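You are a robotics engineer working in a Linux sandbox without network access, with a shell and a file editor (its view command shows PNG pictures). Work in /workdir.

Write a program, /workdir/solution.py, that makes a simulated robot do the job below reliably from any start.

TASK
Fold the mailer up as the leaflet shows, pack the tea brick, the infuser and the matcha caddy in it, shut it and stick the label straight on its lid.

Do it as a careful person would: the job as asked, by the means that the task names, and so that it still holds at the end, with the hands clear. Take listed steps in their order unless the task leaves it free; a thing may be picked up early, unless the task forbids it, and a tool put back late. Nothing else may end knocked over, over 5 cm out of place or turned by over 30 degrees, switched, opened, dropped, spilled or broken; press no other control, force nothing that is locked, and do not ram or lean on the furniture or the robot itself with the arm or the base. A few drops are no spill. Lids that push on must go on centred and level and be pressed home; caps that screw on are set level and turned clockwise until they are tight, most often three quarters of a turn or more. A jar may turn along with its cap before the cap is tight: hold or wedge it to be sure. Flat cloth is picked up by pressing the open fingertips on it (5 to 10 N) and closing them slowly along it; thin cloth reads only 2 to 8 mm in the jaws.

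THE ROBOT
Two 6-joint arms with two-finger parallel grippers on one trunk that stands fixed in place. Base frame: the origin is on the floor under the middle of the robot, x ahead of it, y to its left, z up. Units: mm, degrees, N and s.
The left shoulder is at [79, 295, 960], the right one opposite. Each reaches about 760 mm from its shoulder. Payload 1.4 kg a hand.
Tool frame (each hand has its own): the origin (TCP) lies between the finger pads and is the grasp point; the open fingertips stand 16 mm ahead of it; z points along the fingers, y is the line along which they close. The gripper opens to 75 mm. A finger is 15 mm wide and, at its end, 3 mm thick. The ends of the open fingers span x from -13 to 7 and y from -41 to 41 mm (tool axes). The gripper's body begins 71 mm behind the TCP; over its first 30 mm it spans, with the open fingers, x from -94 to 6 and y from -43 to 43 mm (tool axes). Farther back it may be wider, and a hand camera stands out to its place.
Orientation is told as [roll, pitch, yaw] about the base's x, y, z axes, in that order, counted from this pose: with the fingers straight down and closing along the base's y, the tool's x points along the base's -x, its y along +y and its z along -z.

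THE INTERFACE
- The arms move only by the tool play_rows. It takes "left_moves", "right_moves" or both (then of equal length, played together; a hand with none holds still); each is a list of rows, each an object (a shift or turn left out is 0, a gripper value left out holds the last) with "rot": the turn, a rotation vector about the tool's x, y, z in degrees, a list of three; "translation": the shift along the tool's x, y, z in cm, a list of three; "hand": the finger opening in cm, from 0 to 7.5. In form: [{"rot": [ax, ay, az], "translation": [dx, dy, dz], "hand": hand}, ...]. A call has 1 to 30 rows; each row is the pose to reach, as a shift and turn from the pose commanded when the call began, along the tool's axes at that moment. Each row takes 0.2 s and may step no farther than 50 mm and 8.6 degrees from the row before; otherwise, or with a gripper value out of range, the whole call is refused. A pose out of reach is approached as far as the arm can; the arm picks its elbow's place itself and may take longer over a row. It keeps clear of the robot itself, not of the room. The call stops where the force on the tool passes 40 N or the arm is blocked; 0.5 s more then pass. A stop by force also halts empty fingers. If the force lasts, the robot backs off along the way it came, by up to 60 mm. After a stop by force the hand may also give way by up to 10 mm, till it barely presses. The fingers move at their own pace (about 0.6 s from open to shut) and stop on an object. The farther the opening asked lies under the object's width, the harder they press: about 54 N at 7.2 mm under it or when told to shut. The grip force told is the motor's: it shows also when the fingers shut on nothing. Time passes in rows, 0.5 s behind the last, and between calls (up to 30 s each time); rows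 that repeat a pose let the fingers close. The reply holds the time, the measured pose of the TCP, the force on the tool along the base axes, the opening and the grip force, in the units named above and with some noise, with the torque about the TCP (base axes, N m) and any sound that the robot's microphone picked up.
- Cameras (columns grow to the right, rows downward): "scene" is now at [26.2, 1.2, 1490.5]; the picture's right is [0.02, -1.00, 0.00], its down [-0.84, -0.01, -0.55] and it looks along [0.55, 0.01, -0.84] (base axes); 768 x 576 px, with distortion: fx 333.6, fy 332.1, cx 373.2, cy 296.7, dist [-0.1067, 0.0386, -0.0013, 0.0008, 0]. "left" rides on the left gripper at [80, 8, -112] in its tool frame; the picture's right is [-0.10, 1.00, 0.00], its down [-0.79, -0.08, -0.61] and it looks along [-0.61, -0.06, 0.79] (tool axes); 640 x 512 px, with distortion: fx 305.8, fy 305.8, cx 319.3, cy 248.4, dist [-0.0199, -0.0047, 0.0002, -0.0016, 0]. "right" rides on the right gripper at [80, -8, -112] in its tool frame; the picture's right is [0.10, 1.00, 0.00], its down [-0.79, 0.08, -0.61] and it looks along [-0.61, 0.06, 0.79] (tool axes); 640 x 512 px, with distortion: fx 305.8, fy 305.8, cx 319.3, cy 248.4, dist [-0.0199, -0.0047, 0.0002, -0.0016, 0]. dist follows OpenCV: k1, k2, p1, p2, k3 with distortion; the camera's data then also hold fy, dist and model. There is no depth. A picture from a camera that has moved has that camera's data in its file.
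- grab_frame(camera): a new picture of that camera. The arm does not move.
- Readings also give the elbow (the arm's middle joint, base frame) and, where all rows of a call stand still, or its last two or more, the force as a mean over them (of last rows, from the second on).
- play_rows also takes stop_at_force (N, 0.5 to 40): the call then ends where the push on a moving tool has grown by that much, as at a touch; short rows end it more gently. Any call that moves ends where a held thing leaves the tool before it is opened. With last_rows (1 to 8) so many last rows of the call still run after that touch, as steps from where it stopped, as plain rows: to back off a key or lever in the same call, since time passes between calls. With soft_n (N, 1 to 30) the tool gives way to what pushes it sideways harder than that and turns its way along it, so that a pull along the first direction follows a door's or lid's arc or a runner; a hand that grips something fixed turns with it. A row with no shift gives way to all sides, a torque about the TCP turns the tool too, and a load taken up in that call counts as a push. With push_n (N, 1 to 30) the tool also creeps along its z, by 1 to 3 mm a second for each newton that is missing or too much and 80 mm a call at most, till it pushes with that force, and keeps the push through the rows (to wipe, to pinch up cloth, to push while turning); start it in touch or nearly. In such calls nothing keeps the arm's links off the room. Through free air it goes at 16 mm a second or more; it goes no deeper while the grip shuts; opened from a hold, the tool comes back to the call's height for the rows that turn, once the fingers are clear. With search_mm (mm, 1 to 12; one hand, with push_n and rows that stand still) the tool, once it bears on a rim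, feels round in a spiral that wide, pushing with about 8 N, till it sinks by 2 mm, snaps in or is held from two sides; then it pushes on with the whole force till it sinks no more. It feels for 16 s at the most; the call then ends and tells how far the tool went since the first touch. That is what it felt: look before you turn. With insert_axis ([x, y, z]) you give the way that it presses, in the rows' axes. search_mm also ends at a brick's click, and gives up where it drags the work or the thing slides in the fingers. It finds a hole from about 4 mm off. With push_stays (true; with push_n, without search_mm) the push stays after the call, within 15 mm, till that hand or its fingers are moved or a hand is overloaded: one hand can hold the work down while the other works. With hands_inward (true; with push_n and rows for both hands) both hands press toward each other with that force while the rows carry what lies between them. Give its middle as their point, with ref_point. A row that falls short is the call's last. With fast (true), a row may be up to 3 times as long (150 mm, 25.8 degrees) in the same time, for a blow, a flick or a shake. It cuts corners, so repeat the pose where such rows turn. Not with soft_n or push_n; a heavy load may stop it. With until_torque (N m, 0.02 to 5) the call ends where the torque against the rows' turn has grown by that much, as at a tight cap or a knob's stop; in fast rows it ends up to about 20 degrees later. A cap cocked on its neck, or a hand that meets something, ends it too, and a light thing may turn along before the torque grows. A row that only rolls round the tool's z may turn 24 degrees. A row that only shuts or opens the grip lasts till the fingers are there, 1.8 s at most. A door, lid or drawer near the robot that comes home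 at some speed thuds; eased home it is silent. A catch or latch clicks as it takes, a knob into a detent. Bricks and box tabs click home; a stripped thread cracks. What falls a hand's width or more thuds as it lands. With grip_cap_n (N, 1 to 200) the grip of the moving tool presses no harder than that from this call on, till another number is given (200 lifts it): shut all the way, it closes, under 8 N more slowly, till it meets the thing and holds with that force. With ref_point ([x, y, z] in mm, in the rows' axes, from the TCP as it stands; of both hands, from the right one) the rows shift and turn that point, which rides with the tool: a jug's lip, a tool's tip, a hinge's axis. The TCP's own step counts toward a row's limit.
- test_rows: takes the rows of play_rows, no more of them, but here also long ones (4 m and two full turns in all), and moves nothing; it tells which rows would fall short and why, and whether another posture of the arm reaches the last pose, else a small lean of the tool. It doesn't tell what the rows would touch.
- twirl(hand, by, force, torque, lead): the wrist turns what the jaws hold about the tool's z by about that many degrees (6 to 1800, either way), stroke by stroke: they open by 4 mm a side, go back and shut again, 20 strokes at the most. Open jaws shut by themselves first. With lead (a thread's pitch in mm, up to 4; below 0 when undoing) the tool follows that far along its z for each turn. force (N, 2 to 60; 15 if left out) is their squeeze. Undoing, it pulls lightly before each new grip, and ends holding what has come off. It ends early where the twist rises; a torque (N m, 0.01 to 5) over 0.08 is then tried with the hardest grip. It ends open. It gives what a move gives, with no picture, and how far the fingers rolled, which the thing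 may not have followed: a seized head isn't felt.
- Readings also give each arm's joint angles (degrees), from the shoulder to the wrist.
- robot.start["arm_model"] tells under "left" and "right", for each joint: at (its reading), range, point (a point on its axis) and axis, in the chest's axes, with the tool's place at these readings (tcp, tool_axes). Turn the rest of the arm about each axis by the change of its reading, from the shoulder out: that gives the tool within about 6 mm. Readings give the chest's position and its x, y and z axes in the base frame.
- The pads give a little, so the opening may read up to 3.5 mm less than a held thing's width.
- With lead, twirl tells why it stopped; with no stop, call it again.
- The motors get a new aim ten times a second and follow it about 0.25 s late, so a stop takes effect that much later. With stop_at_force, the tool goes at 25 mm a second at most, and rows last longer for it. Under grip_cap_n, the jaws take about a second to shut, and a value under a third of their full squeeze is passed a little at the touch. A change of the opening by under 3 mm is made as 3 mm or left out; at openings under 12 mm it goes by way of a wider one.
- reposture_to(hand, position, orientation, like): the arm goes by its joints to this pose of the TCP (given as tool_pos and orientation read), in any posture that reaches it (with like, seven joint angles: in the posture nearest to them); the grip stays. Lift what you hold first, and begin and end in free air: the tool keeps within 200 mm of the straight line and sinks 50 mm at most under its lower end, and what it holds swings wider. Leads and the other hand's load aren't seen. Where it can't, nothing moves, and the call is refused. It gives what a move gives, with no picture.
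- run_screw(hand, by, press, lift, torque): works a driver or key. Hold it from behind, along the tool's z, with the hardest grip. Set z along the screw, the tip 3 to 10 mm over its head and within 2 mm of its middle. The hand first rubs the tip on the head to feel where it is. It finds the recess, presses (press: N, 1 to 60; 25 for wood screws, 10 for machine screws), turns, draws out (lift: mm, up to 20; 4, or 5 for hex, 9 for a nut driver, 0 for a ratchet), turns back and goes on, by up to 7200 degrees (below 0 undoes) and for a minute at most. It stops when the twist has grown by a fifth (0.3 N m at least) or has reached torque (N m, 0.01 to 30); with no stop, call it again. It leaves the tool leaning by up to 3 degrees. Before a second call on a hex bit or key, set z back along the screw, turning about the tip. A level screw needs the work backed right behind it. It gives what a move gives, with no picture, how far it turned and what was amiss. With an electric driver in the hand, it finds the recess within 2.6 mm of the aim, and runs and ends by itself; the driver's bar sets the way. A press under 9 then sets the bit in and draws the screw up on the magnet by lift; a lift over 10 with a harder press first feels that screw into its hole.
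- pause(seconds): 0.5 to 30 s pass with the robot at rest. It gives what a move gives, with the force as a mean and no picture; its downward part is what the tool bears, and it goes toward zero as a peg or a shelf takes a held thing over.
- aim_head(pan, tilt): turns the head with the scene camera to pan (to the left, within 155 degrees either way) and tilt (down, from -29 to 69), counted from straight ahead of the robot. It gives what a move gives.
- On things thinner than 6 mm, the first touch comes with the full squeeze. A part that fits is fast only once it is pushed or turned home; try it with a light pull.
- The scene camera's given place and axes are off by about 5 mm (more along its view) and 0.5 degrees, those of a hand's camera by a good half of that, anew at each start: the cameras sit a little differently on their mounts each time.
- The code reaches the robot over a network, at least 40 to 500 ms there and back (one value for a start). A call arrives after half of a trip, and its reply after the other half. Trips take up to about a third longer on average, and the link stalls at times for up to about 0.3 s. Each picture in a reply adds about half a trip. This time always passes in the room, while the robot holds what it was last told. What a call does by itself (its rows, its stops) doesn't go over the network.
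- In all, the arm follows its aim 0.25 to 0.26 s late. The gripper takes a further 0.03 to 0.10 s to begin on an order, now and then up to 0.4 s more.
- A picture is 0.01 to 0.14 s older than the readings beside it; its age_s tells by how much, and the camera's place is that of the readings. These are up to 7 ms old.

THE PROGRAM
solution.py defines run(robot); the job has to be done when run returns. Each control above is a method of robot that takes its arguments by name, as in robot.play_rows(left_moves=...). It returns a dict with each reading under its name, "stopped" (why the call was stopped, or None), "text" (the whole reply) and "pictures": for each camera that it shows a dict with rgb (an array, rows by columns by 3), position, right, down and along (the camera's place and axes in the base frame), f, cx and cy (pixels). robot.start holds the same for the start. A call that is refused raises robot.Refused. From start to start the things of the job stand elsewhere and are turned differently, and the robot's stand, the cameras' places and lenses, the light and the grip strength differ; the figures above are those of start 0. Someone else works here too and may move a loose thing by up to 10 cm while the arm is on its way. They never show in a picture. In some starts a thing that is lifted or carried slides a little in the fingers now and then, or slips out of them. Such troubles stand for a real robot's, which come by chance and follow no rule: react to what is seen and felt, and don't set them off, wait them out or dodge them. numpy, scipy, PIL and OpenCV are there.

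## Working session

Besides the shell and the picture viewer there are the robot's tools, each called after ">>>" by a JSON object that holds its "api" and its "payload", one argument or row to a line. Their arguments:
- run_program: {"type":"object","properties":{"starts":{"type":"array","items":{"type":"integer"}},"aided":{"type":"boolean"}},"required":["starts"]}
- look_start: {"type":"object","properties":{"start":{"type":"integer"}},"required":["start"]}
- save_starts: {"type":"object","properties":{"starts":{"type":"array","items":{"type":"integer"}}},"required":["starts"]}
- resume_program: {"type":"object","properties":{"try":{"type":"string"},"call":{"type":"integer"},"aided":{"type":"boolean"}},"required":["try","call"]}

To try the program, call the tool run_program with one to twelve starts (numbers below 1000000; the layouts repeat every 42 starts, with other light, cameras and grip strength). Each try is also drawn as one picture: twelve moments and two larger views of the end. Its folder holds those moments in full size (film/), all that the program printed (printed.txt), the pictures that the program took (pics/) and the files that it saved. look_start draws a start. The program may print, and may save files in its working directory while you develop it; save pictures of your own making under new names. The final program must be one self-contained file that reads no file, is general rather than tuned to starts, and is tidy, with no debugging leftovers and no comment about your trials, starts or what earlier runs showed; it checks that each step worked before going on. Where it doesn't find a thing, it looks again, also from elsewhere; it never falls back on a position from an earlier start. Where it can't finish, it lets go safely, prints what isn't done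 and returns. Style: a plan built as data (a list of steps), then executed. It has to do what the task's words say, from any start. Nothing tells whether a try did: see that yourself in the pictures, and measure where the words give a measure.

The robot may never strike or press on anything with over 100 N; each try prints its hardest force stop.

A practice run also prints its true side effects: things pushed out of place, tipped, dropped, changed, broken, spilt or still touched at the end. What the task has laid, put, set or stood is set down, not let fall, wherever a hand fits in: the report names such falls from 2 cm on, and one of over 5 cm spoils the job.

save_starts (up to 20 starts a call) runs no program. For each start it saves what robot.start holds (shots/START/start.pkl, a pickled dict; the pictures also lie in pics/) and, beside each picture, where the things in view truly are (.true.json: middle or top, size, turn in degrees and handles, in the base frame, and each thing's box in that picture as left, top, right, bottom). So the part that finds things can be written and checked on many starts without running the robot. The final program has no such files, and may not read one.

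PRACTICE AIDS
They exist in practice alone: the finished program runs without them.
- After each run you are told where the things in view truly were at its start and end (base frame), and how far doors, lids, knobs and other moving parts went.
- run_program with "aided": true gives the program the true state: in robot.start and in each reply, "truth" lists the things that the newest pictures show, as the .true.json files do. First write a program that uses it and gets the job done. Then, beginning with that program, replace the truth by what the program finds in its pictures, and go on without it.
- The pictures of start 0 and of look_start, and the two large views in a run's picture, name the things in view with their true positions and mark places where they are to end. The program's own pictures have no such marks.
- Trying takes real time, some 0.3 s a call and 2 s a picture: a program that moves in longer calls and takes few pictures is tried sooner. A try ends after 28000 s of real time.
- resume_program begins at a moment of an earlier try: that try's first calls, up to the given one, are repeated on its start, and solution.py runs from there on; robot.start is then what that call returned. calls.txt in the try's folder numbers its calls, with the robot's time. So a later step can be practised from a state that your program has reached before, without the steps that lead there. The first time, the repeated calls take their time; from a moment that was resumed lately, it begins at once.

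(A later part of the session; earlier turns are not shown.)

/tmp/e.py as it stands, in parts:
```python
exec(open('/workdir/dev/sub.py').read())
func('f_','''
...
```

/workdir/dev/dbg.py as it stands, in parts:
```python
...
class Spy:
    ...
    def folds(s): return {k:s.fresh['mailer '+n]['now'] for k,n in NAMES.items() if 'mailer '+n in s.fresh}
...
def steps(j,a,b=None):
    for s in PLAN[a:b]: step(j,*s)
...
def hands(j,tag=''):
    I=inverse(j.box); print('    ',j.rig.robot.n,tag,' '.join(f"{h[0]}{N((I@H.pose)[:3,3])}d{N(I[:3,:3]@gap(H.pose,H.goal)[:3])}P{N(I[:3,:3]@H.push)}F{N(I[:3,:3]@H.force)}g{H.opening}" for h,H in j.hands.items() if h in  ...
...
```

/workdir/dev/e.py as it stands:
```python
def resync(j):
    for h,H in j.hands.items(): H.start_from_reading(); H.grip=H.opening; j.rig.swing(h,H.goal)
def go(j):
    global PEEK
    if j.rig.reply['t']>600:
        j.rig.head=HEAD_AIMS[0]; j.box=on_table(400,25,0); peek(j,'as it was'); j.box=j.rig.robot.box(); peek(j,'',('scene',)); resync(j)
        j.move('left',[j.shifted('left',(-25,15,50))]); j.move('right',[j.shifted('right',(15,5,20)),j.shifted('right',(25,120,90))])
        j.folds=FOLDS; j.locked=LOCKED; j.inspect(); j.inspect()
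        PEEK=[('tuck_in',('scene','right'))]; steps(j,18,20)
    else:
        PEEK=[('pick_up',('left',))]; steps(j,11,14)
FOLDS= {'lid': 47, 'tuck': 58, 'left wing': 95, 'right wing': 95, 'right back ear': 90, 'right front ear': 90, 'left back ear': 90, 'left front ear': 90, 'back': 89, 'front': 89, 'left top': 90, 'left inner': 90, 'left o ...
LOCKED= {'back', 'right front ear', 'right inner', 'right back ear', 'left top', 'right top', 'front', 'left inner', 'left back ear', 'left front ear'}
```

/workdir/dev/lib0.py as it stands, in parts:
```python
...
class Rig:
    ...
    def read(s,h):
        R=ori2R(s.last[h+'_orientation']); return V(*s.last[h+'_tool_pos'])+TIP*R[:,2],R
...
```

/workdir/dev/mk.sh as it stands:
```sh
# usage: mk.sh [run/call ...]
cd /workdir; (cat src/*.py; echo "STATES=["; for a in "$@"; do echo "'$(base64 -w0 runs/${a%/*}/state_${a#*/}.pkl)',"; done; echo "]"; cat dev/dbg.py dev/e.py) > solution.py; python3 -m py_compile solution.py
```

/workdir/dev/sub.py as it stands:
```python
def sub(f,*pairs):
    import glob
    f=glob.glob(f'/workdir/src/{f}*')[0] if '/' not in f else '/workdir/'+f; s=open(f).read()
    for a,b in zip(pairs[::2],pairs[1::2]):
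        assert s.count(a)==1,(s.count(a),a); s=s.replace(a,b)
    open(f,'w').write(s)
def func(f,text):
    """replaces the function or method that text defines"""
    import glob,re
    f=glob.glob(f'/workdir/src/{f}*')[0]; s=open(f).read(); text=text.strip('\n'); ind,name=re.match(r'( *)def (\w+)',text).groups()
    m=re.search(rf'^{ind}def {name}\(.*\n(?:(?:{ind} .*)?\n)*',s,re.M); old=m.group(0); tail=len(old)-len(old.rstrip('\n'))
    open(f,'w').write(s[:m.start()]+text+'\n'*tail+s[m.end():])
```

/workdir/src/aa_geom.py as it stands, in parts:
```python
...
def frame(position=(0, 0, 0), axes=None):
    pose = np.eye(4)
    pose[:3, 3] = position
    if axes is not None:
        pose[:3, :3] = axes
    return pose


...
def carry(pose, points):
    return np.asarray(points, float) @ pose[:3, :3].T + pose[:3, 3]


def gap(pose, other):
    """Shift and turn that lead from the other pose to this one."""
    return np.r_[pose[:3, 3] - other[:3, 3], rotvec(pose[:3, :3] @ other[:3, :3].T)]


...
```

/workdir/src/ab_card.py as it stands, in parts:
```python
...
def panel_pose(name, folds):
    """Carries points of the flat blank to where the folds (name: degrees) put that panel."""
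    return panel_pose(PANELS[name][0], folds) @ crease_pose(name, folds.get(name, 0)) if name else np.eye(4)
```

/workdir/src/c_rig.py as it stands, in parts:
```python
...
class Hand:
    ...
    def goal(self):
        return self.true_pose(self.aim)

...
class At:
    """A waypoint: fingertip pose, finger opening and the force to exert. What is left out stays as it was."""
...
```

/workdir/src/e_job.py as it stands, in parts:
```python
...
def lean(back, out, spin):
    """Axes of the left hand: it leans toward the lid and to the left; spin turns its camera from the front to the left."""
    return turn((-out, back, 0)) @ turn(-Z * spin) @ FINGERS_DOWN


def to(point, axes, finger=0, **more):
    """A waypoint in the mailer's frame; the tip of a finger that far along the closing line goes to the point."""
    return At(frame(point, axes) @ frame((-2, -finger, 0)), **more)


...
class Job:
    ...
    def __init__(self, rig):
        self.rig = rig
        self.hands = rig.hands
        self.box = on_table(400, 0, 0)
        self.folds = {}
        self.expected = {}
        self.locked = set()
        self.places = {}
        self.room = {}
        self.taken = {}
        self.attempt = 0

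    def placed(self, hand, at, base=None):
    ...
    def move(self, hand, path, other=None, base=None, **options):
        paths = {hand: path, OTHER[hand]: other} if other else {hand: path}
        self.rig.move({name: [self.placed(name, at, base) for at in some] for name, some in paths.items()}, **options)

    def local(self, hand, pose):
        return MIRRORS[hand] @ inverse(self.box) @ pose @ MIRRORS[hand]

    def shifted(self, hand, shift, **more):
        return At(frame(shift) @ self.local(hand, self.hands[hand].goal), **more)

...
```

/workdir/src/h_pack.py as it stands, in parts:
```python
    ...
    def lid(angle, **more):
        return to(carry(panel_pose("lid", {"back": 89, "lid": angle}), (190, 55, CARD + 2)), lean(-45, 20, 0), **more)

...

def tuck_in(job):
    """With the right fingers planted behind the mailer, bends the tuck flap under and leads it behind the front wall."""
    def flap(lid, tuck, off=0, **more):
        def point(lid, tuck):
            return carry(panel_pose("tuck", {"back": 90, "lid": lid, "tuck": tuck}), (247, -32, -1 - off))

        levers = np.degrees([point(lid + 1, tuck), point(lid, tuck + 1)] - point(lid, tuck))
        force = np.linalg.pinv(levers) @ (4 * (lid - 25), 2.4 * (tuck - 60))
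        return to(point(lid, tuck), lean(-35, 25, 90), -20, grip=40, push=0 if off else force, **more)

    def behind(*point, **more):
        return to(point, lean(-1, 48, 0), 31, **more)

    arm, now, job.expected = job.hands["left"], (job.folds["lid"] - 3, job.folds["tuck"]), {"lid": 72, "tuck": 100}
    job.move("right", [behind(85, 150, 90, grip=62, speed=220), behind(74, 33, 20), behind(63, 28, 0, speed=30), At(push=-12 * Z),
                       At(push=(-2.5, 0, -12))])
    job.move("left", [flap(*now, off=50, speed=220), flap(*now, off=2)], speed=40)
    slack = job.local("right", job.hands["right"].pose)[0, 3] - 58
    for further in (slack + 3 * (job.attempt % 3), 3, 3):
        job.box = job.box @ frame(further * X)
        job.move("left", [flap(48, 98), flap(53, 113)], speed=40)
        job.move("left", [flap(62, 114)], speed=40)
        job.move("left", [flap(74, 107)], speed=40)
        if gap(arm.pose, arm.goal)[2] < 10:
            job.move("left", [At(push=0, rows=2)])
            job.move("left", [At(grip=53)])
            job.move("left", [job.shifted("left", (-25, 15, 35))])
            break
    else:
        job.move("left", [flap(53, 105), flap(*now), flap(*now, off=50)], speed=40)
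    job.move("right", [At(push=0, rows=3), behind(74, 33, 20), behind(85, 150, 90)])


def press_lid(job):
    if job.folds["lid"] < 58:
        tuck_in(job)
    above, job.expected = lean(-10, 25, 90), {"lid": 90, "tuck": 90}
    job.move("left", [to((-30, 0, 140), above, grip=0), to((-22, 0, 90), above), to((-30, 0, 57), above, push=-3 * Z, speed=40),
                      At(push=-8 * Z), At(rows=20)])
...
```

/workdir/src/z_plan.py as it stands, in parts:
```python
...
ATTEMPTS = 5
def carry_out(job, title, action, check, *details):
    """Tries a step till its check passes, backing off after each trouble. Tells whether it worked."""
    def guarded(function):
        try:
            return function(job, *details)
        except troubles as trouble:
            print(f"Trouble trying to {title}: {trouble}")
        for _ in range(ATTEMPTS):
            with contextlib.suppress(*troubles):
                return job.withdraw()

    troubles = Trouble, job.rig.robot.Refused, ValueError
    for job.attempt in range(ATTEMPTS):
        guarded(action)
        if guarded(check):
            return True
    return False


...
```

```bash
cd /workdir && cat > /tmp/ed.py <<'EOF'
exec(open('/workdir/dev/sub.py').read())
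func('h_', '''
def tuck_in(job):
    """With the right fingers planted behind the mailer, one left finger leads the tuck flap in and the other follows on the lid."""
    def flap(lid, tuck, off=0, **more):
        def point(lid, tuck):
            return carry(panel_pose("tuck", {"back": 90, "lid": lid, "tuck": tuck}), (247, -32, -1 - off))

        levers = np.degrees([point(lid + 1, tuck), point(lid, tuck + 1)] - point(lid, tuck))
        force = np.linalg.pinv(levers) @ (4 * (lid - 25), 2.4 * (tuck - 60))
        return to(point(lid, tuck), lean(-35, 25, 90), -20, grip=40, push=0 if off else force, **more)

    def top(lid, force):
        point = carry(panel_pose("lid", {"back": 90, "lid": lid}), (184, -32, -3))
        return to(point, lean(-15, 25, 90), 25, grip=50, push=-force * Z)

    def behind(*point, **more):
        return to(point, lean(-1, 48, 0), 31, **more)

    arm, now = job.hands["left"], (job.folds["lid"] - 3, min(job.folds["tuck"], 65))
    job.expected = {"lid": 80, "tuck": 96}
    job.move("right", [behind(85, 150, 90, grip=62, speed=220), behind(74, 33, 20), behind(63, 28, 0, speed=30), At(push=-12 * Z),
                       At(push=(-2.5, 0, -12))])
    job.move("left", [flap(*now, off=50, speed=220), flap(*now, off=2)], speed=40)
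    slack = job.local("right", job.hands["right"].pose)[0, 3] - 60
    for further in (slack, 3, 3):
        job.box = job.box @ frame(further * X)
        job.move("left", [flap(48, 98), flap(53, 113)], speed=40)
        job.move("left", [flap(62, 114)], speed=40)
        job.move("left", [flap(74, 107)], speed=40)
        if gap(arm.goal, arm.pose)[:3] @ arm.goal[:3, 2] < 6:
            job.move("left", [top(75, 1.5)], speed=40)
            job.move("left", [top(86, 3), At(rows=5)], speed=40)
            job.move("left", [At(push=0, rows=2), job.shifted("left", (-10, 15, 45))])
            break
    else:
        job.move("left", [flap(53, 105), flap(*now), flap(*now, off=50)], speed=40)
    job.move("right", [At(push=0, rows=3), behind(74, 33, 20), behind(85, 150, 90)])
''')
sub('z_','for job.attempt in range(ATTEMPTS):','for _ in range(ATTEMPTS):')
sub('e_','        self.attempt = 0\n','')
EOF
python3 /tmp/ed.py && sh dev/mk.sh 107_start31/0 && echo ok
```

```text
ok
```

>>> {"api": "resume_program", "payload": {
  "try": "107_start31",
  "call": 303,
  "aided": true
}}

```text
start 31: the program ran to its end; ended at 661 s after 54 calls; force stops 0; side effects: none; picture: runs/112_start31/film.png
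truly, at the start (base frame, mm): mailer middle [322.0, 12.0, 741.0], turned -110.0 degrees; tea brick middle [405.0, 365.0, 755.0], turned -115.0 degrees; mailer inside top [326.0, 11.0, 743.0], turned -110.0 degrees; infuser middle [479.0, 328.0, 757.0], turned -119.0 degrees; matcha caddy middle [340.0, 412.0, 757.0], turned -119.0 degrees; label middle [353.0, -322.0, 815.0], turned -88.0 degrees; mailer right outer wall middle [281.0, -102.0, 741.0], turned to -0.0 degrees (shut 90.0, open 0.0); mailer right front ear middle [206.0, -68.0, 741.0], turned to -0.0 degrees (shut 90.0, open 0.0); order tray middle [411.0, 366.0, 744.0], turned -119.0 degrees; mailer right wall top middle [270.0, -131.0, 741.0], turned to 0.0 degrees (shut 90.0, open 0.0); mailer front wall middle [244.0, 40.0, 741.0], turned to 0.0 degrees (shut 90.0, open 0.0); mailer right inner wall middle [260.0, -159.0, 741.0], turned to 0.0 degrees (shut 90.0, open 0.0); mailer right back ear middle [360.0, -123.0, 741.0], turned to 0.0 degrees (shut 90.0, open 0.0); mailer back wall middle [400.0, -16.0, 741.0], turned to -0.0 degrees (shut 90.0, open 0.0); mailer left inner wall middle [384.0, 183.0, 741.0], turned to 0.0 degrees (shut 90.0, open 0.0); mailer right lid wing middle [443.0, -140.0, 741.0], turned to 0.0 degrees (shut 90.0, open 0.0)
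truly, at the end (base frame, mm): mailer middle [400.0, 27.0, 741.0], turned -92.0 degrees; label middle [353.0, -322.0, 815.0], turned -88.0 degrees; mailer right wall top middle [397.0, -63.0, 797.0], turned to 80.4 degrees (shut 90.0, open 0.0); mailer left wall top middle [403.0, 118.0, 797.0], turned to 80.5 degrees (shut 90.0, open 0.0); mailer right outer wall middle [397.0, -66.0, 769.0], turned to 89.6 degrees (shut 90.0, open 0.0); mailer left outer wall middle [403.0, 121.0, 769.0], turned to 89.6 degrees (shut 90.0, open 0.0); mailer right inner wall middle [397.0, -59.0, 771.0], turned to 98.8 degrees (shut 90.0, open 0.0); mailer left inner wall middle [403.0, 114.0, 771.0], turned to 98.6 degrees (shut 90.0, open 0.0); label feeder middle [393.0, -321.0, 777.0], turned -88.0 degrees; order tray middle [411.0, 366.0, 744.0], turned -119.0 degrees; mailer lid middle [400.0, 27.0, 794.0], turned to 91.5 degrees (shut 90.0, open 0.0); mailer front wall middle [344.0, 29.0, 769.0], turned to 89.3 degrees (shut 90.0, open 0.0); mailer back wall middle [455.0, 26.0, 769.0], turned to 91.0 degrees (shut 90.0, open 0.0); mailer leaflet middle [787.0, -25.0, 873.0], turned -98.0 degrees
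truly, parts that move: mailer right outer wall turns from 90 (shut) to 0 (open) degrees: -0 at the start, -0 to 89.6 on the way, 89.6 at the end; mailer right front ear turns from 90 (shut) to 0 (open) degrees: -0 at the start, -0 to 89.5 on the way, 89.5 at the end; mailer right wall top turns from 90 (shut) to 0 (open) degrees: 0 at the start, 0 to 80.4 on the way, 80.4 at the end; mailer front wall turns from 90 (shut) to 0 (open) degrees: 0 at the start, 0 to 89.5 on the way, 89.3 at the end; mailer right inner wall turns from 90 (shut) to 0 (open) degrees: 0 at the start, 0 to 98.8 on the way, 98.8 at the end; mailer right back ear turns from 90 (shut) to 0 (open) degrees: 0 at the start, 0 to 0 on the way, 0 at the end; mailer back wall turns from 90 (shut) to 0 (open) degrees: -0 at the start, -0 to 91 on the way, 91 at the end; mailer left inner wall turns from 90 (shut) to 0 (open) degrees: 0 at the start, 0 to 98.7 on the way, 98.6 at the end
```

```bash
cd /workdir; cut -c1-190 runs/112_start31/log.txt
```

```text
     3 as it was l(-34,-30,85)d(96,-485,-115)F(-1,-1,3)g40.3 r(57,-11,20)d(186,492,-181)F(5,0,13)g60.6 f=90 b=90 l=64 t=107 lt=80 ro=90 rt=80 ri=99 rw=95 box(-4,1,-1)
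     4  l(-30,-32,85)d(104,-484,-115)F(-1,-1,3)g40.3 r(61,-11,20)d(178,495,-181)F(5,0,13)g60.6 f=90 b=90 l=64 t=107 lt=80 ro=90 rt=80 ri=99 rw=95 box(0,0,0)
  12 sight (87,93,81) (398,24,-1) d(2,-3,0) l=45/43 t=58/62 lw=94 rw=96 lo=89 ro=90 
  16 sight (86,93,82) (398,23,-1) d(2,-4,0) l=45/43 t=57? lw=93/95 rw=97/95 lo=89 ro=91 
[16] t=620 tuck_in
     19 tuck_in l(0,200,123)d(2,1,-3)F(-1,1,0)g75.0 r(65,-10,20)d(0,-3,-3)F(4,0,14)g60.6 l=43 t=62 lw=95 rw=95 box(-2,4,0)
     22 tuck_in l(-31,-33,145)d(-1,-1,-2)F(-1,-1,2)g40.1 r(65,-10,20)d(0,-3,-3)F(4,0,14)g60.6 l=43 t=62 lw=95 rw=95 box(-2,4,0)
     25 tuck_in l(-30,-30,98)d(-6,1,-8)F(-3,-2,4)g40.3 r(60,-10,20)d(0,-3,-3)F(5,1,14)g60.6 l=60 t=106 lw=95 rw=95 box(-2,5,-1)
     28 tuck_in l(-30,-28,86)d(-2,3,-4)F(-2,0,2)g40.3 r(60,-10,20)d(0,-3,-3)F(4,0,13)g60.6 l=63 t=108 lw=95 rw=95 box(-2,5,-1)
     31 tuck_in l(-31,-28,71)d(3,3,2)F(-1,0,4)g40.5 r(60,-10,20)d(0,-3,-3)F(4,1,15)g60.6 l=73 t=111 lw=95 rw=95 box(-2,5,-1)
     34 tuck_in l(-35,-34,76)d(3,2,1)F(-4,2,2)g49.8 r(60,-10,20)d(0,-3,-3)F(4,0,13)g60.6 l=71 t=101 lw=95 rw=95 box(-2,4,-1)
     37 tuck_in l(-39,-34,58)d(3,1,-2)F(2,0,4)g50.0 r(60,-10,20)d(0,-3,-3)F(4,0,14)g60.6 l=86 t=93 lw=95 rw=95 box(-2,4,-1)
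     40 tuck_in l(-53,-22,105)d(-1,-2,-1)F(4,-4,-1)g49.8 r(60,-10,20)d(0,-3,-3)F(4,0,14)g60.6 l=86 t=93 lw=95 rw=95 box(-2,4,-1)
     43 tuck_in l(-53,-22,105)d(-1,-1,-1)F(1,-4,0)g49.8 r(88,-129,113)d(1,0,0)F(-1,0,-3)g61.6 l=86 t=93 lw=95 rw=95 box(-2,4,-1)
  47 sight (100,78,82) (402,24,-2) d(2,-3,0) l=88/86 t=96/93 lw=93 rw=97/95 lo=90 ro=89 
[47] t=646 press_lid
  54 sight (99,80,89) (402,26,-2) d(2,-1,0) l=93 t=90/88 lw=93 rw=97/95 lo=92/90 ro=87/90 
[54] t=660 END
```

```bash
cd /workdir && cp dev/e.py dev/e_resume110.py && cat > dev/e.py <<'EOF'
PEEK=[('tuck_in',('scene','right'))]
def go(j): steps(j,0)
EOF
awk 'length>130 {print FILENAME": "FNR": "length}' src/*.py; wc -l src/*.py; sh dev/mk.sh && echo ok; cat dev/q
```

```text
src/h_pack.py: 80: 131
src/h_pack.py: 163: 132
  132 src/aa_geom.py
   47 src/ab_card.py
  105 src/b_camera.py
   99 src/bb_fit.py
  122 src/bc_things.py
  236 src/c_rig.py
  167 src/e_job.py
  168 src/f_fold.py
  120 src/g_sides.py
  206 src/h_pack.py
   69 src/i_label.py
   62 src/z_plan.py
 1533 total
ok
#!/bin/sh
# only repeats and troubles
cd /workdir; n=${1:-$(ls runs | tail -1 | cut -d_ -f1)}; for d in runs/${n}_*; do printf "== %s " $d; awk '/^\[/{k=$3" "$4" "$5; if(k==last||$3=="END")printf "%s%s ", $1, $3; last=k; at=$1$3} /^(Trouble|STOP|Traceback|[A-Za-z]*Error)/{print ""; sub(/Trouble trying to [^:]*:/,"!"); print "  " at, substr($0,1,90)}' $d/log.txt; echo; done
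```

>>> {"api": "run_program", "payload": {
  "starts": [84,86,88,89,91,93,95,97,99,101,103,65],
  "aided": true
}}

```text
start 84: the program ran to its end; ended at 831 s after 394 calls; force stops 0; side effects: none; picture: runs/113_start84/film.png
truly, at the start (base frame, mm): mailer middle [475.0, 54.0, 741.0], turned -97.0 degrees; tea brick middle [488.0, 349.0, 755.0], turned -79.0 degrees; mailer inside top [479.0, 53.0, 743.0], turned -97.0 degrees; infuser middle [569.0, 364.0, 757.0], turned -83.0 degrees; matcha caddy middle [407.0, 348.0, 757.0], turned -83.0 degrees; label middle [472.0, -301.0, 815.0], turned -129.0 degrees; mailer right front ear middle [380.0, -50.0, 741.0], turned to -0.0 degrees (shut 90.0, open 0.0); mailer front wall middle [393.0, 63.0, 741.0], turned to 0.0 degrees (shut 90.0, open 0.0); mailer right wall top middle [457.0, -97.0, 741.0], turned to 0.0 degrees (shut 90.0, open 0.0); mailer right outer wall middle [460.0, -67.0, 741.0], turned to -0.0 degrees (shut 90.0, open 0.0); mailer right inner wall middle [453.0, -127.0, 741.0], turned to 0.0 degrees (shut 90.0, open 0.0); mailer right back ear middle [542.0, -70.0, 741.0], turned to 0.0 degrees (shut 90.0, open 0.0); mailer left front ear middle [407.0, 177.0, 741.0], turned to -0.0 degrees (shut 90.0, open 0.0); mailer back wall middle [557.0, 44.0, 741.0], turned to -0.0 degrees (shut 90.0, open 0.0); order tray middle [492.0, 354.0, 744.0], turned -83.0 degrees; mailer left outer wall middle [489.0, 174.0, 741.0], turned to -0.0 degrees (shut 90.0, open 0.0)
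truly, at the end (base frame, mm): mailer middle [392.0, 29.0, 741.0], turned -89.0 degrees; label middle [391.0, 11.0, 796.0], turned -89.0 degrees; mailer left wall top middle [391.0, 119.0, 797.0], turned to 80.7 degrees (shut 90.0, open 0.0); mailer right wall top middle [393.0, -61.0, 797.0], turned to 80.3 degrees (shut 90.0, open 0.0); mailer left outer wall middle [391.0, 123.0, 769.0], turned to 89.6 degrees (shut 90.0, open 0.0); mailer left inner wall middle [391.0, 116.0, 771.0], turned to 98.4 degrees (shut 90.0, open 0.0); mailer right outer wall middle [393.0, -64.0, 769.0], turned to 89.6 degrees (shut 90.0, open 0.0); mailer right inner wall middle [393.0, -57.0, 771.0], turned to 98.8 degrees (shut 90.0, open 0.0); order tray middle [492.0, 354.0, 744.0], turned -83.0 degrees; label feeder middle [503.0, -326.0, 777.0], turned -129.0 degrees; mailer lid middle [393.0, 29.0, 794.0], turned to 91.5 degrees (shut 90.0, open 0.0); mailer back wall middle [447.0, 30.0, 769.0], turned to 91.0 degrees (shut 90.0, open 0.0); mailer front wall middle [337.0, 29.0, 769.0], turned to 89.4 degrees (shut 90.0, open 0.0)
truly, parts that move: mailer right front ear turns from 90 (shut) to 0 (open) degrees: -0 at the start, -5.5 to 153.1 on the way, 89.5 at the end; mailer front wall turns from 90 (shut) to 0 (open) degrees: 0 at the start, 0 to 137.9 on the way, 89.4 at the end; mailer right wall top turns from 90 (shut) to 0 (open) degrees: 0 at the start, 0 to 98.3 on the way, 80.3 at the end; mailer right outer wall turns from 90 (shut) to 0 (open) degrees: -0 at the start, -0.1 to 90 on the way, 89.6 at the end; mailer right inner wall turns from 90 (shut) to 0 (open) degrees: 0 at the start, 0 to 109.2 on the way, 98.8 at the end; mailer right back ear turns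 from 90 (shut) to 0 (open) degrees: 0 at the start, -71.5 to 154.4 on the way, 89.5 at the end; mailer left front ear turns from 90 (shut) to 0 (open) degrees: -0 at the start, -5.5 to 154 on the way, 89.5 at the end; mailer back wall turns from 90 (shut) to 0 (open) degrees: -0 at the start, -1.2 to 160.3 on the way, 91 at the end

start 86: the program ran to its end; ended at 939 s after 421 calls; force stops 0; side effects: none; picture: runs/113_start86/film.png
truly, at the start (base frame, mm): mailer middle [456.0, -72.0, 741.0], turned -107.0 degrees; tea brick middle [497.0, 306.0, 755.0], turned 109.0 degrees; mailer inside top [460.0, -73.0, 743.0], turned -107.0 degrees; infuser middle [418.0, 280.0, 757.0], turned 105.0 degrees; matcha caddy middle [577.0, 319.0, 757.0], turned 105.0 degrees; label middle [522.0, -370.0, 815.0], turned -98.0 degrees; mailer right inner wall middle [401.0, -246.0, 741.0], turned to 0.0 degrees (shut 90.0, open 0.0); mailer right wall top middle [410.0, -217.0, 741.0], turned to 0.0 degrees (shut 90.0, open 0.0); label feeder middle [561.0, -376.0, 777.0], turned -98.0 degrees; mailer right outer wall middle [419.0, -188.0, 741.0], turned to -0.0 degrees (shut 90.0, open 0.0); mailer right front ear middle [344.0, -157.0, 741.0], turned to -0.0 degrees (shut 90.0, open 0.0); order tray middle [494.0, 301.0, 744.0], turned 105.0 degrees; mailer right back ear middle [499.0, -206.0, 741.0], turned to 0.0 degrees (shut 90.0, open 0.0)
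truly, at the end (base frame, mm): mailer middle [399.0, 0.0, 741.0], turned -90.0 degrees; label middle [402.0, -20.0, 796.0], turned -90.0 degrees; mailer left wall top middle [399.0, 90.0, 797.0], turned to 81.1 degrees (shut 90.0, open 0.0); mailer right wall top middle [399.0, -91.0, 797.0], turned to 81.3 degrees (shut 90.0, open 0.0); mailer left outer wall middle [399.0, 93.0, 769.0], turned to 89.6 degrees (shut 90.0, open 0.0); mailer left inner wall middle [399.0, 86.0, 771.0], turned to 98.1 degrees (shut 90.0, open 0.0); mailer right outer wall middle [399.0, -94.0, 769.0], turned to 89.6 degrees (shut 90.0, open 0.0); mailer right inner wall middle [399.0, -87.0, 771.0], turned to 97.9 degrees (shut 90.0, open 0.0); order tray middle [501.0, 305.0, 744.0], turned 105.0 degrees; mailer lid middle [400.0, 0.0, 794.0], turned to 91.5 degrees (shut 90.0, open 0.0); mailer back wall middle [454.0, 0.0, 769.0], turned to 91.0 degrees (shut 90.0, open 0.0); mailer front wall middle [344.0, 0.0, 769.0], turned to 89.4 degrees (shut 90.0, open 0.0); label feeder middle [561.0, -376.0, 777.0], turned -98.0 degrees
truly, parts that move: mailer right inner wall turns from 90 (shut) to 0 (open) degrees: 0 at the start, 0 to 109.3 on the way, 97.9 at the end; mailer right wall top turns from 90 (shut) to 0 (open) degrees: 0 at the start, 0 to 98.4 on the way, 81.3 at the end; mailer right outer wall turns from 90 (shut) to 0 (open) degrees: -0 at the start, -0.1 to 90 on the way, 89.6 at the end; mailer right front ear turns from 90 (shut) to 0 (open) degrees: -0 at the start, -3.2 to 154.5 on the way, 89.5 at the end; mailer right back ear turns from 90 (shut) to 0 (open) degrees: 0 at the start, -71.5 to 157.7 on the way, 89.5 at the end; mailer left front ear turns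 from 90 (shut) to 0 (open) degrees: 0.1 at the start, -3.2 to 154.6 on the way, 89.5 at the end; mailer left outer wall turns from 90 (shut) to 0 (open) degrees: 0 at the start, 0 to 90.1 on the way, 89.6 at the end; mailer left wall top turns from 90 (shut) to 0 (open) degrees: 0 at the start, 0 to 98.1 on the way, 81.1 at the end

start 88: the program ran to its end; ended at 844 s after 386 calls; force stops 1, the hardest at 40 N; side effects: none; picture: runs/113_start88/film.png
truly, at the start (base frame, mm): mailer middle [442.0, -27.0, 741.0], turned -95.0 degrees; tea brick middle [533.0, 321.0, 755.0], turned -93.0 degrees; mailer inside top [446.0, -27.0, 743.0], turned -95.0 degrees; infuser middle [616.0, 316.0, 757.0], turned -97.0 degrees; matcha caddy middle [454.0, 339.0, 757.0], turned -97.0 degrees; label middle [450.0, -351.0, 815.0], turned -58.0 degrees; label feeder middle [484.0, -329.0, 777.0], turned -58.0 degrees; mailer right inner wall middle [427.0, -209.0, 741.0], turned to 0.0 degrees (shut 90.0, open 0.0); mailer right wall top middle [429.0, -178.0, 741.0], turned to 0.0 degrees (shut 90.0, open 0.0); mailer right front ear middle [351.0, -134.0, 741.0], turned to -0.0 degrees (shut 90.0, open 0.0); mailer right outer wall middle [432.0, -148.0, 741.0], turned to -0.0 degrees (shut 90.0, open 0.0); order tray middle [538.0, 325.0, 744.0], turned -97.0 degrees; mailer right back ear middle [514.0, -148.0, 741.0], turned to 0.0 degrees (shut 90.0, open 0.0)
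truly, at the end (base frame, mm): mailer middle [394.0, 21.0, 741.0], turned -91.0 degrees; label middle [395.0, 1.0, 796.0], turned -91.0 degrees; mailer left wall top middle [395.0, 111.0, 797.0], turned to 80.6 degrees (shut 90.0, open 0.0); mailer right wall top middle [394.0, -69.0, 797.0], turned to 80.2 degrees (shut 90.0, open 0.0); mailer left outer wall middle [395.0, 115.0, 769.0], turned to 89.6 degrees (shut 90.0, open 0.0); mailer right outer wall middle [394.0, -72.0, 769.0], turned to 89.6 degrees (shut 90.0, open 0.0); mailer left inner wall middle [395.0, 108.0, 771.0], turned to 98.6 degrees (shut 90.0, open 0.0); mailer right inner wall middle [394.0, -65.0, 771.0], turned to 98.9 degrees (shut 90.0, open 0.0); label feeder middle [484.0, -329.0, 777.0], turned -58.0 degrees; order tray middle [538.0, 325.0, 744.0], turned -97.0 degrees; mailer lid middle [395.0, 21.0, 794.0], turned to 91.5 degrees (shut 90.0, open 0.0); mailer back wall middle [449.0, 21.0, 769.0], turned to 91.0 degrees (shut 90.0, open 0.0); mailer front wall middle [339.0, 22.0, 769.0], turned to 89.3 degrees (shut 90.0, open 0.0)
truly, parts that move: mailer right inner wall turns from 90 (shut) to 0 (open) degrees: 0 at the start, 0 to 112.6 on the way, 98.9 at the end; mailer right wall top turns from 90 (shut) to 0 (open) degrees: 0 at the start, 0 to 98.4 on the way, 80.2 at the end; mailer right front ear turns from 90 (shut) to 0 (open) degrees: -0 at the start, -3.7 to 154 on the way, 89.5 at the end; mailer right outer wall turns from 90 (shut) to 0 (open) degrees: -0 at the start, -0.1 to 90.2 on the way, 89.6 at the end; mailer right back ear turns from 90 (shut) to 0 (open) degrees: 0 at the start, -71.1 to 158.6 on the way, 89.5 at the end; mailer left inner wall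 turns from 90 (shut) to 0 (open) degrees: 0 at the start, 0 to 112.5 on the way, 98.6 at the end; mailer left front ear turns from 90 (shut) to 0 (open) degrees: -0 at the start, -3.8 to 153.2 on the way, 89.5 at the end; mailer left wall top turns from 90 (shut) to 0 (open) degrees: 0 at the start, 0 to 98.1 on the way, 80.6 at the end

start 89: the program ran to its end; ended at 774 s after 367 calls; force stops 0; side effects: none; picture: runs/113_start89/film.png
truly, at the start (base frame, mm): mailer middle [302.0, 72.0, 741.0], turned -120.0 degrees; tea brick middle [383.0, 369.0, 755.0], turned -99.0 degrees; mailer inside top [305.0, 70.0, 743.0], turned -120.0 degrees; infuser middle [465.0, 354.0, 757.0], turned -103.0 degrees; matcha caddy middle [307.0, 396.0, 757.0], turned -103.0 degrees; label middle [368.0, -267.0, 815.0], turned -126.0 degrees; mailer right outer wall middle [241.0, -32.0, 741.0], turned to -0.0 degrees (shut 90.0, open 0.0); mailer right wall top middle [225.0, -59.0, 741.0], turned to 0.0 degrees (shut 90.0, open 0.0); mailer right back ear middle [315.0, -68.0, 741.0], turned to 0.0 degrees (shut 90.0, open 0.0); mailer right front ear middle [174.0, 15.0, 741.0], turned to -0.0 degrees (shut 90.0, open 0.0); mailer back wall middle [374.0, 30.0, 741.0], turned to -0.0 degrees (shut 90.0, open 0.0); mailer right inner wall middle [210.0, -85.0, 741.0], turned to 0.0 degrees (shut 90.0, open 0.0); mailer left front ear middle [289.0, 212.0, 741.0], turned to -0.0 degrees (shut 90.0, open 0.0); order tray middle [389.0, 372.0, 744.0], turned -103.0 degrees; mailer front wall middle [231.0, 114.0, 741.0], turned to 0.0 degrees (shut 90.0, open 0.0); mailer left inner wall middle [394.0, 229.0, 741.0], turned to 0.0 degrees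 (shut 90.0, open 0.0)
truly, at the end (base frame, mm): mailer middle [403.0, 29.0, 741.0], turned -87.0 degrees; label middle [403.0, 9.0, 796.0], turned -87.0 degrees; mailer left wall top middle [399.0, 119.0, 797.0], turned to 80.9 degrees (shut 90.0, open 0.0); mailer right wall top middle [408.0, -62.0, 797.0], turned to 81.5 degrees (shut 90.0, open 0.0); label feeder middle [400.0, -290.0, 777.0], turned -126.0 degrees; mailer left outer wall middle [399.0, 122.0, 769.0], turned to 89.6 degrees (shut 90.0, open 0.0); mailer left inner wall middle [399.0, 115.0, 771.0], turned to 98.3 degrees (shut 90.0, open 0.0); mailer right outer wall middle [408.0, -65.0, 769.0], turned to 89.5 degrees (shut 90.0, open 0.0); mailer right inner wall middle [408.0, -58.0, 771.0], turned to 97.7 degrees (shut 90.0, open 0.0); order tray middle [389.0, 372.0, 744.0], turned -103.0 degrees; mailer lid middle [404.0, 29.0, 794.0], turned to 91.5 degrees (shut 90.0, open 0.0); mailer back wall middle [458.0, 31.0, 769.0], turned to 91.0 degrees (shut 90.0, open 0.0); mailer tuck flap middle [351.0, 26.0, 768.0], turned to 88.0 degrees (shut 90.0, open 0.0); mailer front wall middle [348.0, 26.0, 769.0], turned to 89.4 degrees (shut 90.0, open 0.0); mailer leaflet middle [772.0, 32.0, 873.0], turned -90.0 degrees
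truly, parts that move: mailer right outer wall turns from 90 (shut) to 0 (open) degrees: -0 at the start, -0.1 to 90.3 on the way, 89.5 at the end; mailer right wall top turns from 90 (shut) to 0 (open) degrees: 0 at the start, 0 to 98.3 on the way, 81.5 at the end; mailer right back ear turns from 90 (shut) to 0 (open) degrees: 0 at the start, -73.5 to 156.8 on the way, 89.5 at the end; mailer right front ear turns from 90 (shut) to 0 (open) degrees: -0 at the start, -5.5 to 154.8 on the way, 89.5 at the end; mailer back wall turns from 90 (shut) to 0 (open) degrees: -0 at the start, -0.7 to 160.9 on the way, 91 at the end; mailer right inner wall turns from 90 (shut) to 0 (open) degrees: 0 at the start, 0 to 106.7 on the way, 97.7 at the end; mailer left front ear turns from 90 (shut) to 0 (open) degrees: -0 at the start, -5.5 to 155 on the way, 89.5 at the end; mailer front wall turns from 90 (shut) to 0 (open) degrees: 0 at the start, 0 to 137.9 on the way, 89.4 at the end

start 91: the program ran to its end; ended at 807 s after 422 calls; force stops 1, the hardest at 40 N; side effects: none; picture: runs/113_start91/film.png
truly, at the start (base frame, mm): mailer middle [458.0, 55.0, 741.0], turned -111.0 degrees; tea brick middle [517.0, 420.0, 755.0], turned -91.0 degrees; mailer inside top [462.0, 54.0, 743.0], turned -111.0 degrees; infuser middle [600.0, 416.0, 757.0], turned -95.0 degrees; matcha caddy middle [439.0, 437.0, 757.0], turned -95.0 degrees; label middle [519.0, -245.0, 815.0], turned -115.0 degrees; mailer right front ear middle [341.0, -22.0, 741.0], turned to -0.0 degrees (shut 90.0, open 0.0); mailer right wall top middle [403.0, -87.0, 741.0], turned to 0.0 degrees (shut 90.0, open 0.0); mailer right outer wall middle [414.0, -58.0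, 741.0], turned to -0.0 degrees (shut 90.0, open 0.0); mailer right inner wall middle [392.0, -115.0, 741.0], turned to 0.0 degrees (shut 90.0, open 0.0); mailer front wall middle [381.0, 85.0, 741.0], turned to 0.0 degrees (shut 90.0, open 0.0); mailer right back ear middle [493.0, -81.0, 741.0], turned to 0.0 degrees (shut 90.0, open 0.0); mailer back wall middle [535.0, 25.0, 741.0], turned to -0.0 degrees (shut 90.0, open 0.0); mailer left front ear middle [423.0, 191.0, 741.0], turned to -0.0 degrees (shut 90.0, open 0.0); mailer left outer wall middle [501.0, 168.0, 741.0], turned to -0.0 degrees (shut 90.0, open 0.0); mailer right lid wing middle [576.0, -100.0, 741.0], turned to 0.0 degrees (shut 90.0, open 0.0)
truly, at the end (base frame, mm): mailer middle [385.0, 27.0, 741.0], turned -89.0 degrees; label middle [384.0, 6.0, 796.0], turned -89.0 degrees; mailer left wall top middle [383.0, 117.0, 797.0], turned to 81.5 degrees (shut 90.0, open 0.0); mailer right wall top middle [387.0, -63.0, 797.0], turned to 80.2 degrees (shut 90.0, open 0.0); mailer left outer wall middle [383.0, 121.0, 769.0], turned to 89.5 degrees (shut 90.0, open 0.0); mailer left inner wall middle [383.0, 114.0, 770.0], turned to 97.7 degrees (shut 90.0, open 0.0); mailer right outer wall middle [387.0, -66.0, 769.0], turned to 89.6 degrees (shut 90.0, open 0.0); mailer right inner wall middle [387.0, -59.0, 771.0], turned to 99.0 degrees (shut 90.0, open 0.0); label feeder middle [555.0, -262.0, 777.0], turned -115.0 degrees; mailer lid middle [386.0, 27.0, 794.0], turned to 91.5 degrees (shut 90.0, open 0.0); mailer back wall middle [440.0, 28.0, 769.0], turned to 91.0 degrees (shut 90.0, open 0.0); mailer front wall middle [329.0, 26.0, 769.0], turned to 89.4 degrees (shut 90.0,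 open 0.0); order tray middle [523.0, 424.0, 744.0], turned -95.0 degrees
truly, parts that move: mailer right front ear turns from 90 (shut) to 0 (open) degrees: -0 at the start, -0 to 154.8 on the way, 89.5 at the end; mailer right wall top turns from 90 (shut) to 0 (open) degrees: 0 at the start, 0 to 98.4 on the way, 80.2 at the end; mailer right outer wall turns from 90 (shut) to 0 (open) degrees: -0 at the start, -0.1 to 90.3 on the way, 89.6 at the end; mailer right inner wall turns from 90 (shut) to 0 (open) degrees: 0 at the start, 0 to 111.9 on the way, 99 at the end; mailer front wall turns from 90 (shut) to 0 (open) degrees: 0 at the start, 0 to 123.6 on the way, 89.4 at the end; mailer right back ear turns from 90 (shut) to 0 (open) degrees: 0 at the start, -73.9 to 156.5 on the way, 89.5 at the end; mailer back wall turns from 90 (shut) to 0 (open) degrees: -0 at the start, -0.8 to 161.1 on the way, 91 at the end; mailer left front ear turns from 90 (shut) to 0 (open) degrees: -0 at the start, -0.3 to 155 on the way, 89.5 at the end

start 93: the program ran to its end; ended at 727 s after 377 calls; force stops 0; side effects: none; picture: runs/113_start93/film.png
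truly, at the start (base frame, mm): mailer middle [401.0, 38.0, 741.0], turned -87.0 degrees; tea brick middle [457.0, 336.0, 755.0], turned -79.0 degrees; mailer inside top [405.0, 38.0, 743.0], turned -87.0 degrees; infuser middle [538.0, 350.0, 757.0], turned -83.0 degrees; matcha caddy middle [376.0, 334.0, 757.0], turned -83.0 degrees; label middle [418.0, -314.0, 815.0], turned -117.0 degrees; mailer right front ear middle [326.0, -81.0, 741.0], turned to -0.0 degrees (shut 90.0, open 0.0); mailer left inner wall middle [390.0, 220.0, 741.0], turned to 0.0 degrees (shut 90.0, open 0.0); mailer left wall top middle [392.0, 189.0, 741.0], turned to 0.0 degrees (shut 90.0, open 0.0); mailer front wall middle [318.0, 33.0, 741.0], turned to 0.0 degrees (shut 90.0, open 0.0); mailer left outer wall middle [394.0, 158.0, 741.0], turned to -0.0 degrees (shut 90.0, open 0.0); order tray middle [461.0, 340.0, 744.0], turned -83.0 degrees; mailer left front ear middle [313.0, 147.0, 741.0], turned to -0.0 degrees (shut 90.0, open 0.0); mailer right outer wall middle [408.0, -83.0, 741.0], turned to -0.0 degrees (shut 90.0, open 0.0); mailer right wall top middle [410.0, -114.0, 741.0], turned to 0.0 degrees (shut 90.0, open 0.0); mailer left back ear middle [476.0, 156.0, 741.0], turned to 0.0 degrees (shut 90.0, open 0.0)
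truly, at the end (base frame, mm): mailer middle [405.0, 22.0, 741.0], turned -91.0 degrees; label middle [406.0, 4.0, 796.0], turned -90.0 degrees; mailer left wall top middle [407.0, 113.0, 797.0], turned to 80.7 degrees (shut 90.0, open 0.0); mailer right wall top middle [404.0, -68.0, 797.0], turned to 81.2 degrees (shut 90.0, open 0.0); mailer left outer wall middle [407.0, 116.0, 769.0], turned to 89.6 degrees (shut 90.0, open 0.0); mailer right outer wall middle [404.0, -71.0, 769.0], turned to 89.6 degrees (shut 90.0, open 0.0); mailer left inner wall middle [407.0, 109.0, 771.0], turned to 98.5 degrees (shut 90.0, open 0.0); mailer right inner wall middle [404.0, -64.0, 771.0], turned to 98.0 degrees (shut 90.0, open 0.0); order tray middle [461.0, 340.0, 744.0], turned -83.0 degrees; label feeder middle [454.0, -332.0, 777.0], turned -117.0 degrees; mailer lid middle [406.0, 22.0, 794.0], turned to 91.5 degrees (shut 90.0, open 0.0); mailer front wall middle [350.0, 23.0, 769.0], turned to 89.4 degrees (shut 90.0, open 0.0); mailer back wall middle [460.0, 22.0, 769.0], turned to 91.0 degrees (shut 90.0, open 0.0)
truly, parts that move: mailer right front ear turns from 90 (shut) to 0 (open) degrees: -0 at the start, -5.1 to 154.6 on the way, 89.5 at the end; mailer left inner wall turns from 90 (shut) to 0 (open) degrees: 0 at the start, 0 to 112.9 on the way, 98.5 at the end; mailer left wall top turns from 90 (shut) to 0 (open) degrees: 0 at the start, 0 to 98.1 on the way, 80.7 at the end; mailer front wall turns from 90 (shut) to 0 (open) degrees: 0 at the start, 0 to 137.7 on the way, 89.4 at the end; mailer left outer wall turns from 90 (shut) to 0 (open) degrees: -0 at the start, -0 to 90.1 on the way, 89.6 at the end; mailer left front ear turns from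 90 (shut) to 0 (open) degrees: -0 at the start, -5.1 to 154 on the way, 89.5 at the end; mailer right outer wall turns from 90 (shut) to 0 (open) degrees: -0 at the start, -0.1 to 90.3 on the way, 89.6 at the end; mailer right wall top turns from 90 (shut) to 0 (open) degrees: 0 at the start, 0 to 98.4 on the way, 81.2 at the end

start 95: the program ran to its end; ended at 751 s after 392 calls; force stops 0; side effects: none; picture: runs/113_start95/film.png
truly, at the start (base frame, mm): mailer middle [457.0, 84.0, 741.0], turned -101.0 degrees; tea brick middle [494.0, 425.0, 755.0], turned 72.0 degrees; mailer inside top [461.0, 83.0, 743.0], turned -101.0 degrees; infuser middle [415.0, 452.0, 757.0], turned 68.0 degrees; matcha caddy middle [565.0, 387.0, 757.0], turned 68.0 degrees; label middle [473.0, -270.0, 815.0], turned -89.0 degrees; mailer right front ear middle [356.0, -13.0, 741.0], turned to -0.0 degrees (shut 90.0, open 0.0); mailer left front ear middle [399.0, 211.0, 741.0], turned to -0.0 degrees (shut 90.0, open 0.0); order tray middle [488.0, 423.0, 744.0], turned 68.0 degrees; mailer front wall middle [376.0, 99.0, 741.0], turned to 0.0 degrees (shut 90.0, open 0.0); mailer right outer wall middle [435.0, -35.0, 741.0], turned to -0.0 degrees (shut 90.0, open 0.0); mailer right wall top middle [429.0, -65.0, 741.0], turned to 0.0 degrees (shut 90.0, open 0.0); mailer left inner wall middle [492.0, 263.0, 741.0], turned to 0.0 degrees (shut 90.0, open 0.0); mailer right inner wall middle [423.0, -95.0, 741.0], turned to 0.0 degrees (shut 90.0, open 0.0); mailer left wall top middle [486.0, 233.0, 741.0], turned to 0.0 degrees (shut 90.0, open 0.0); mailer left outer wall middle [480.0, 203.0, 741.0], turned to -0.0 degrees (shut 90.0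, open 0.0)
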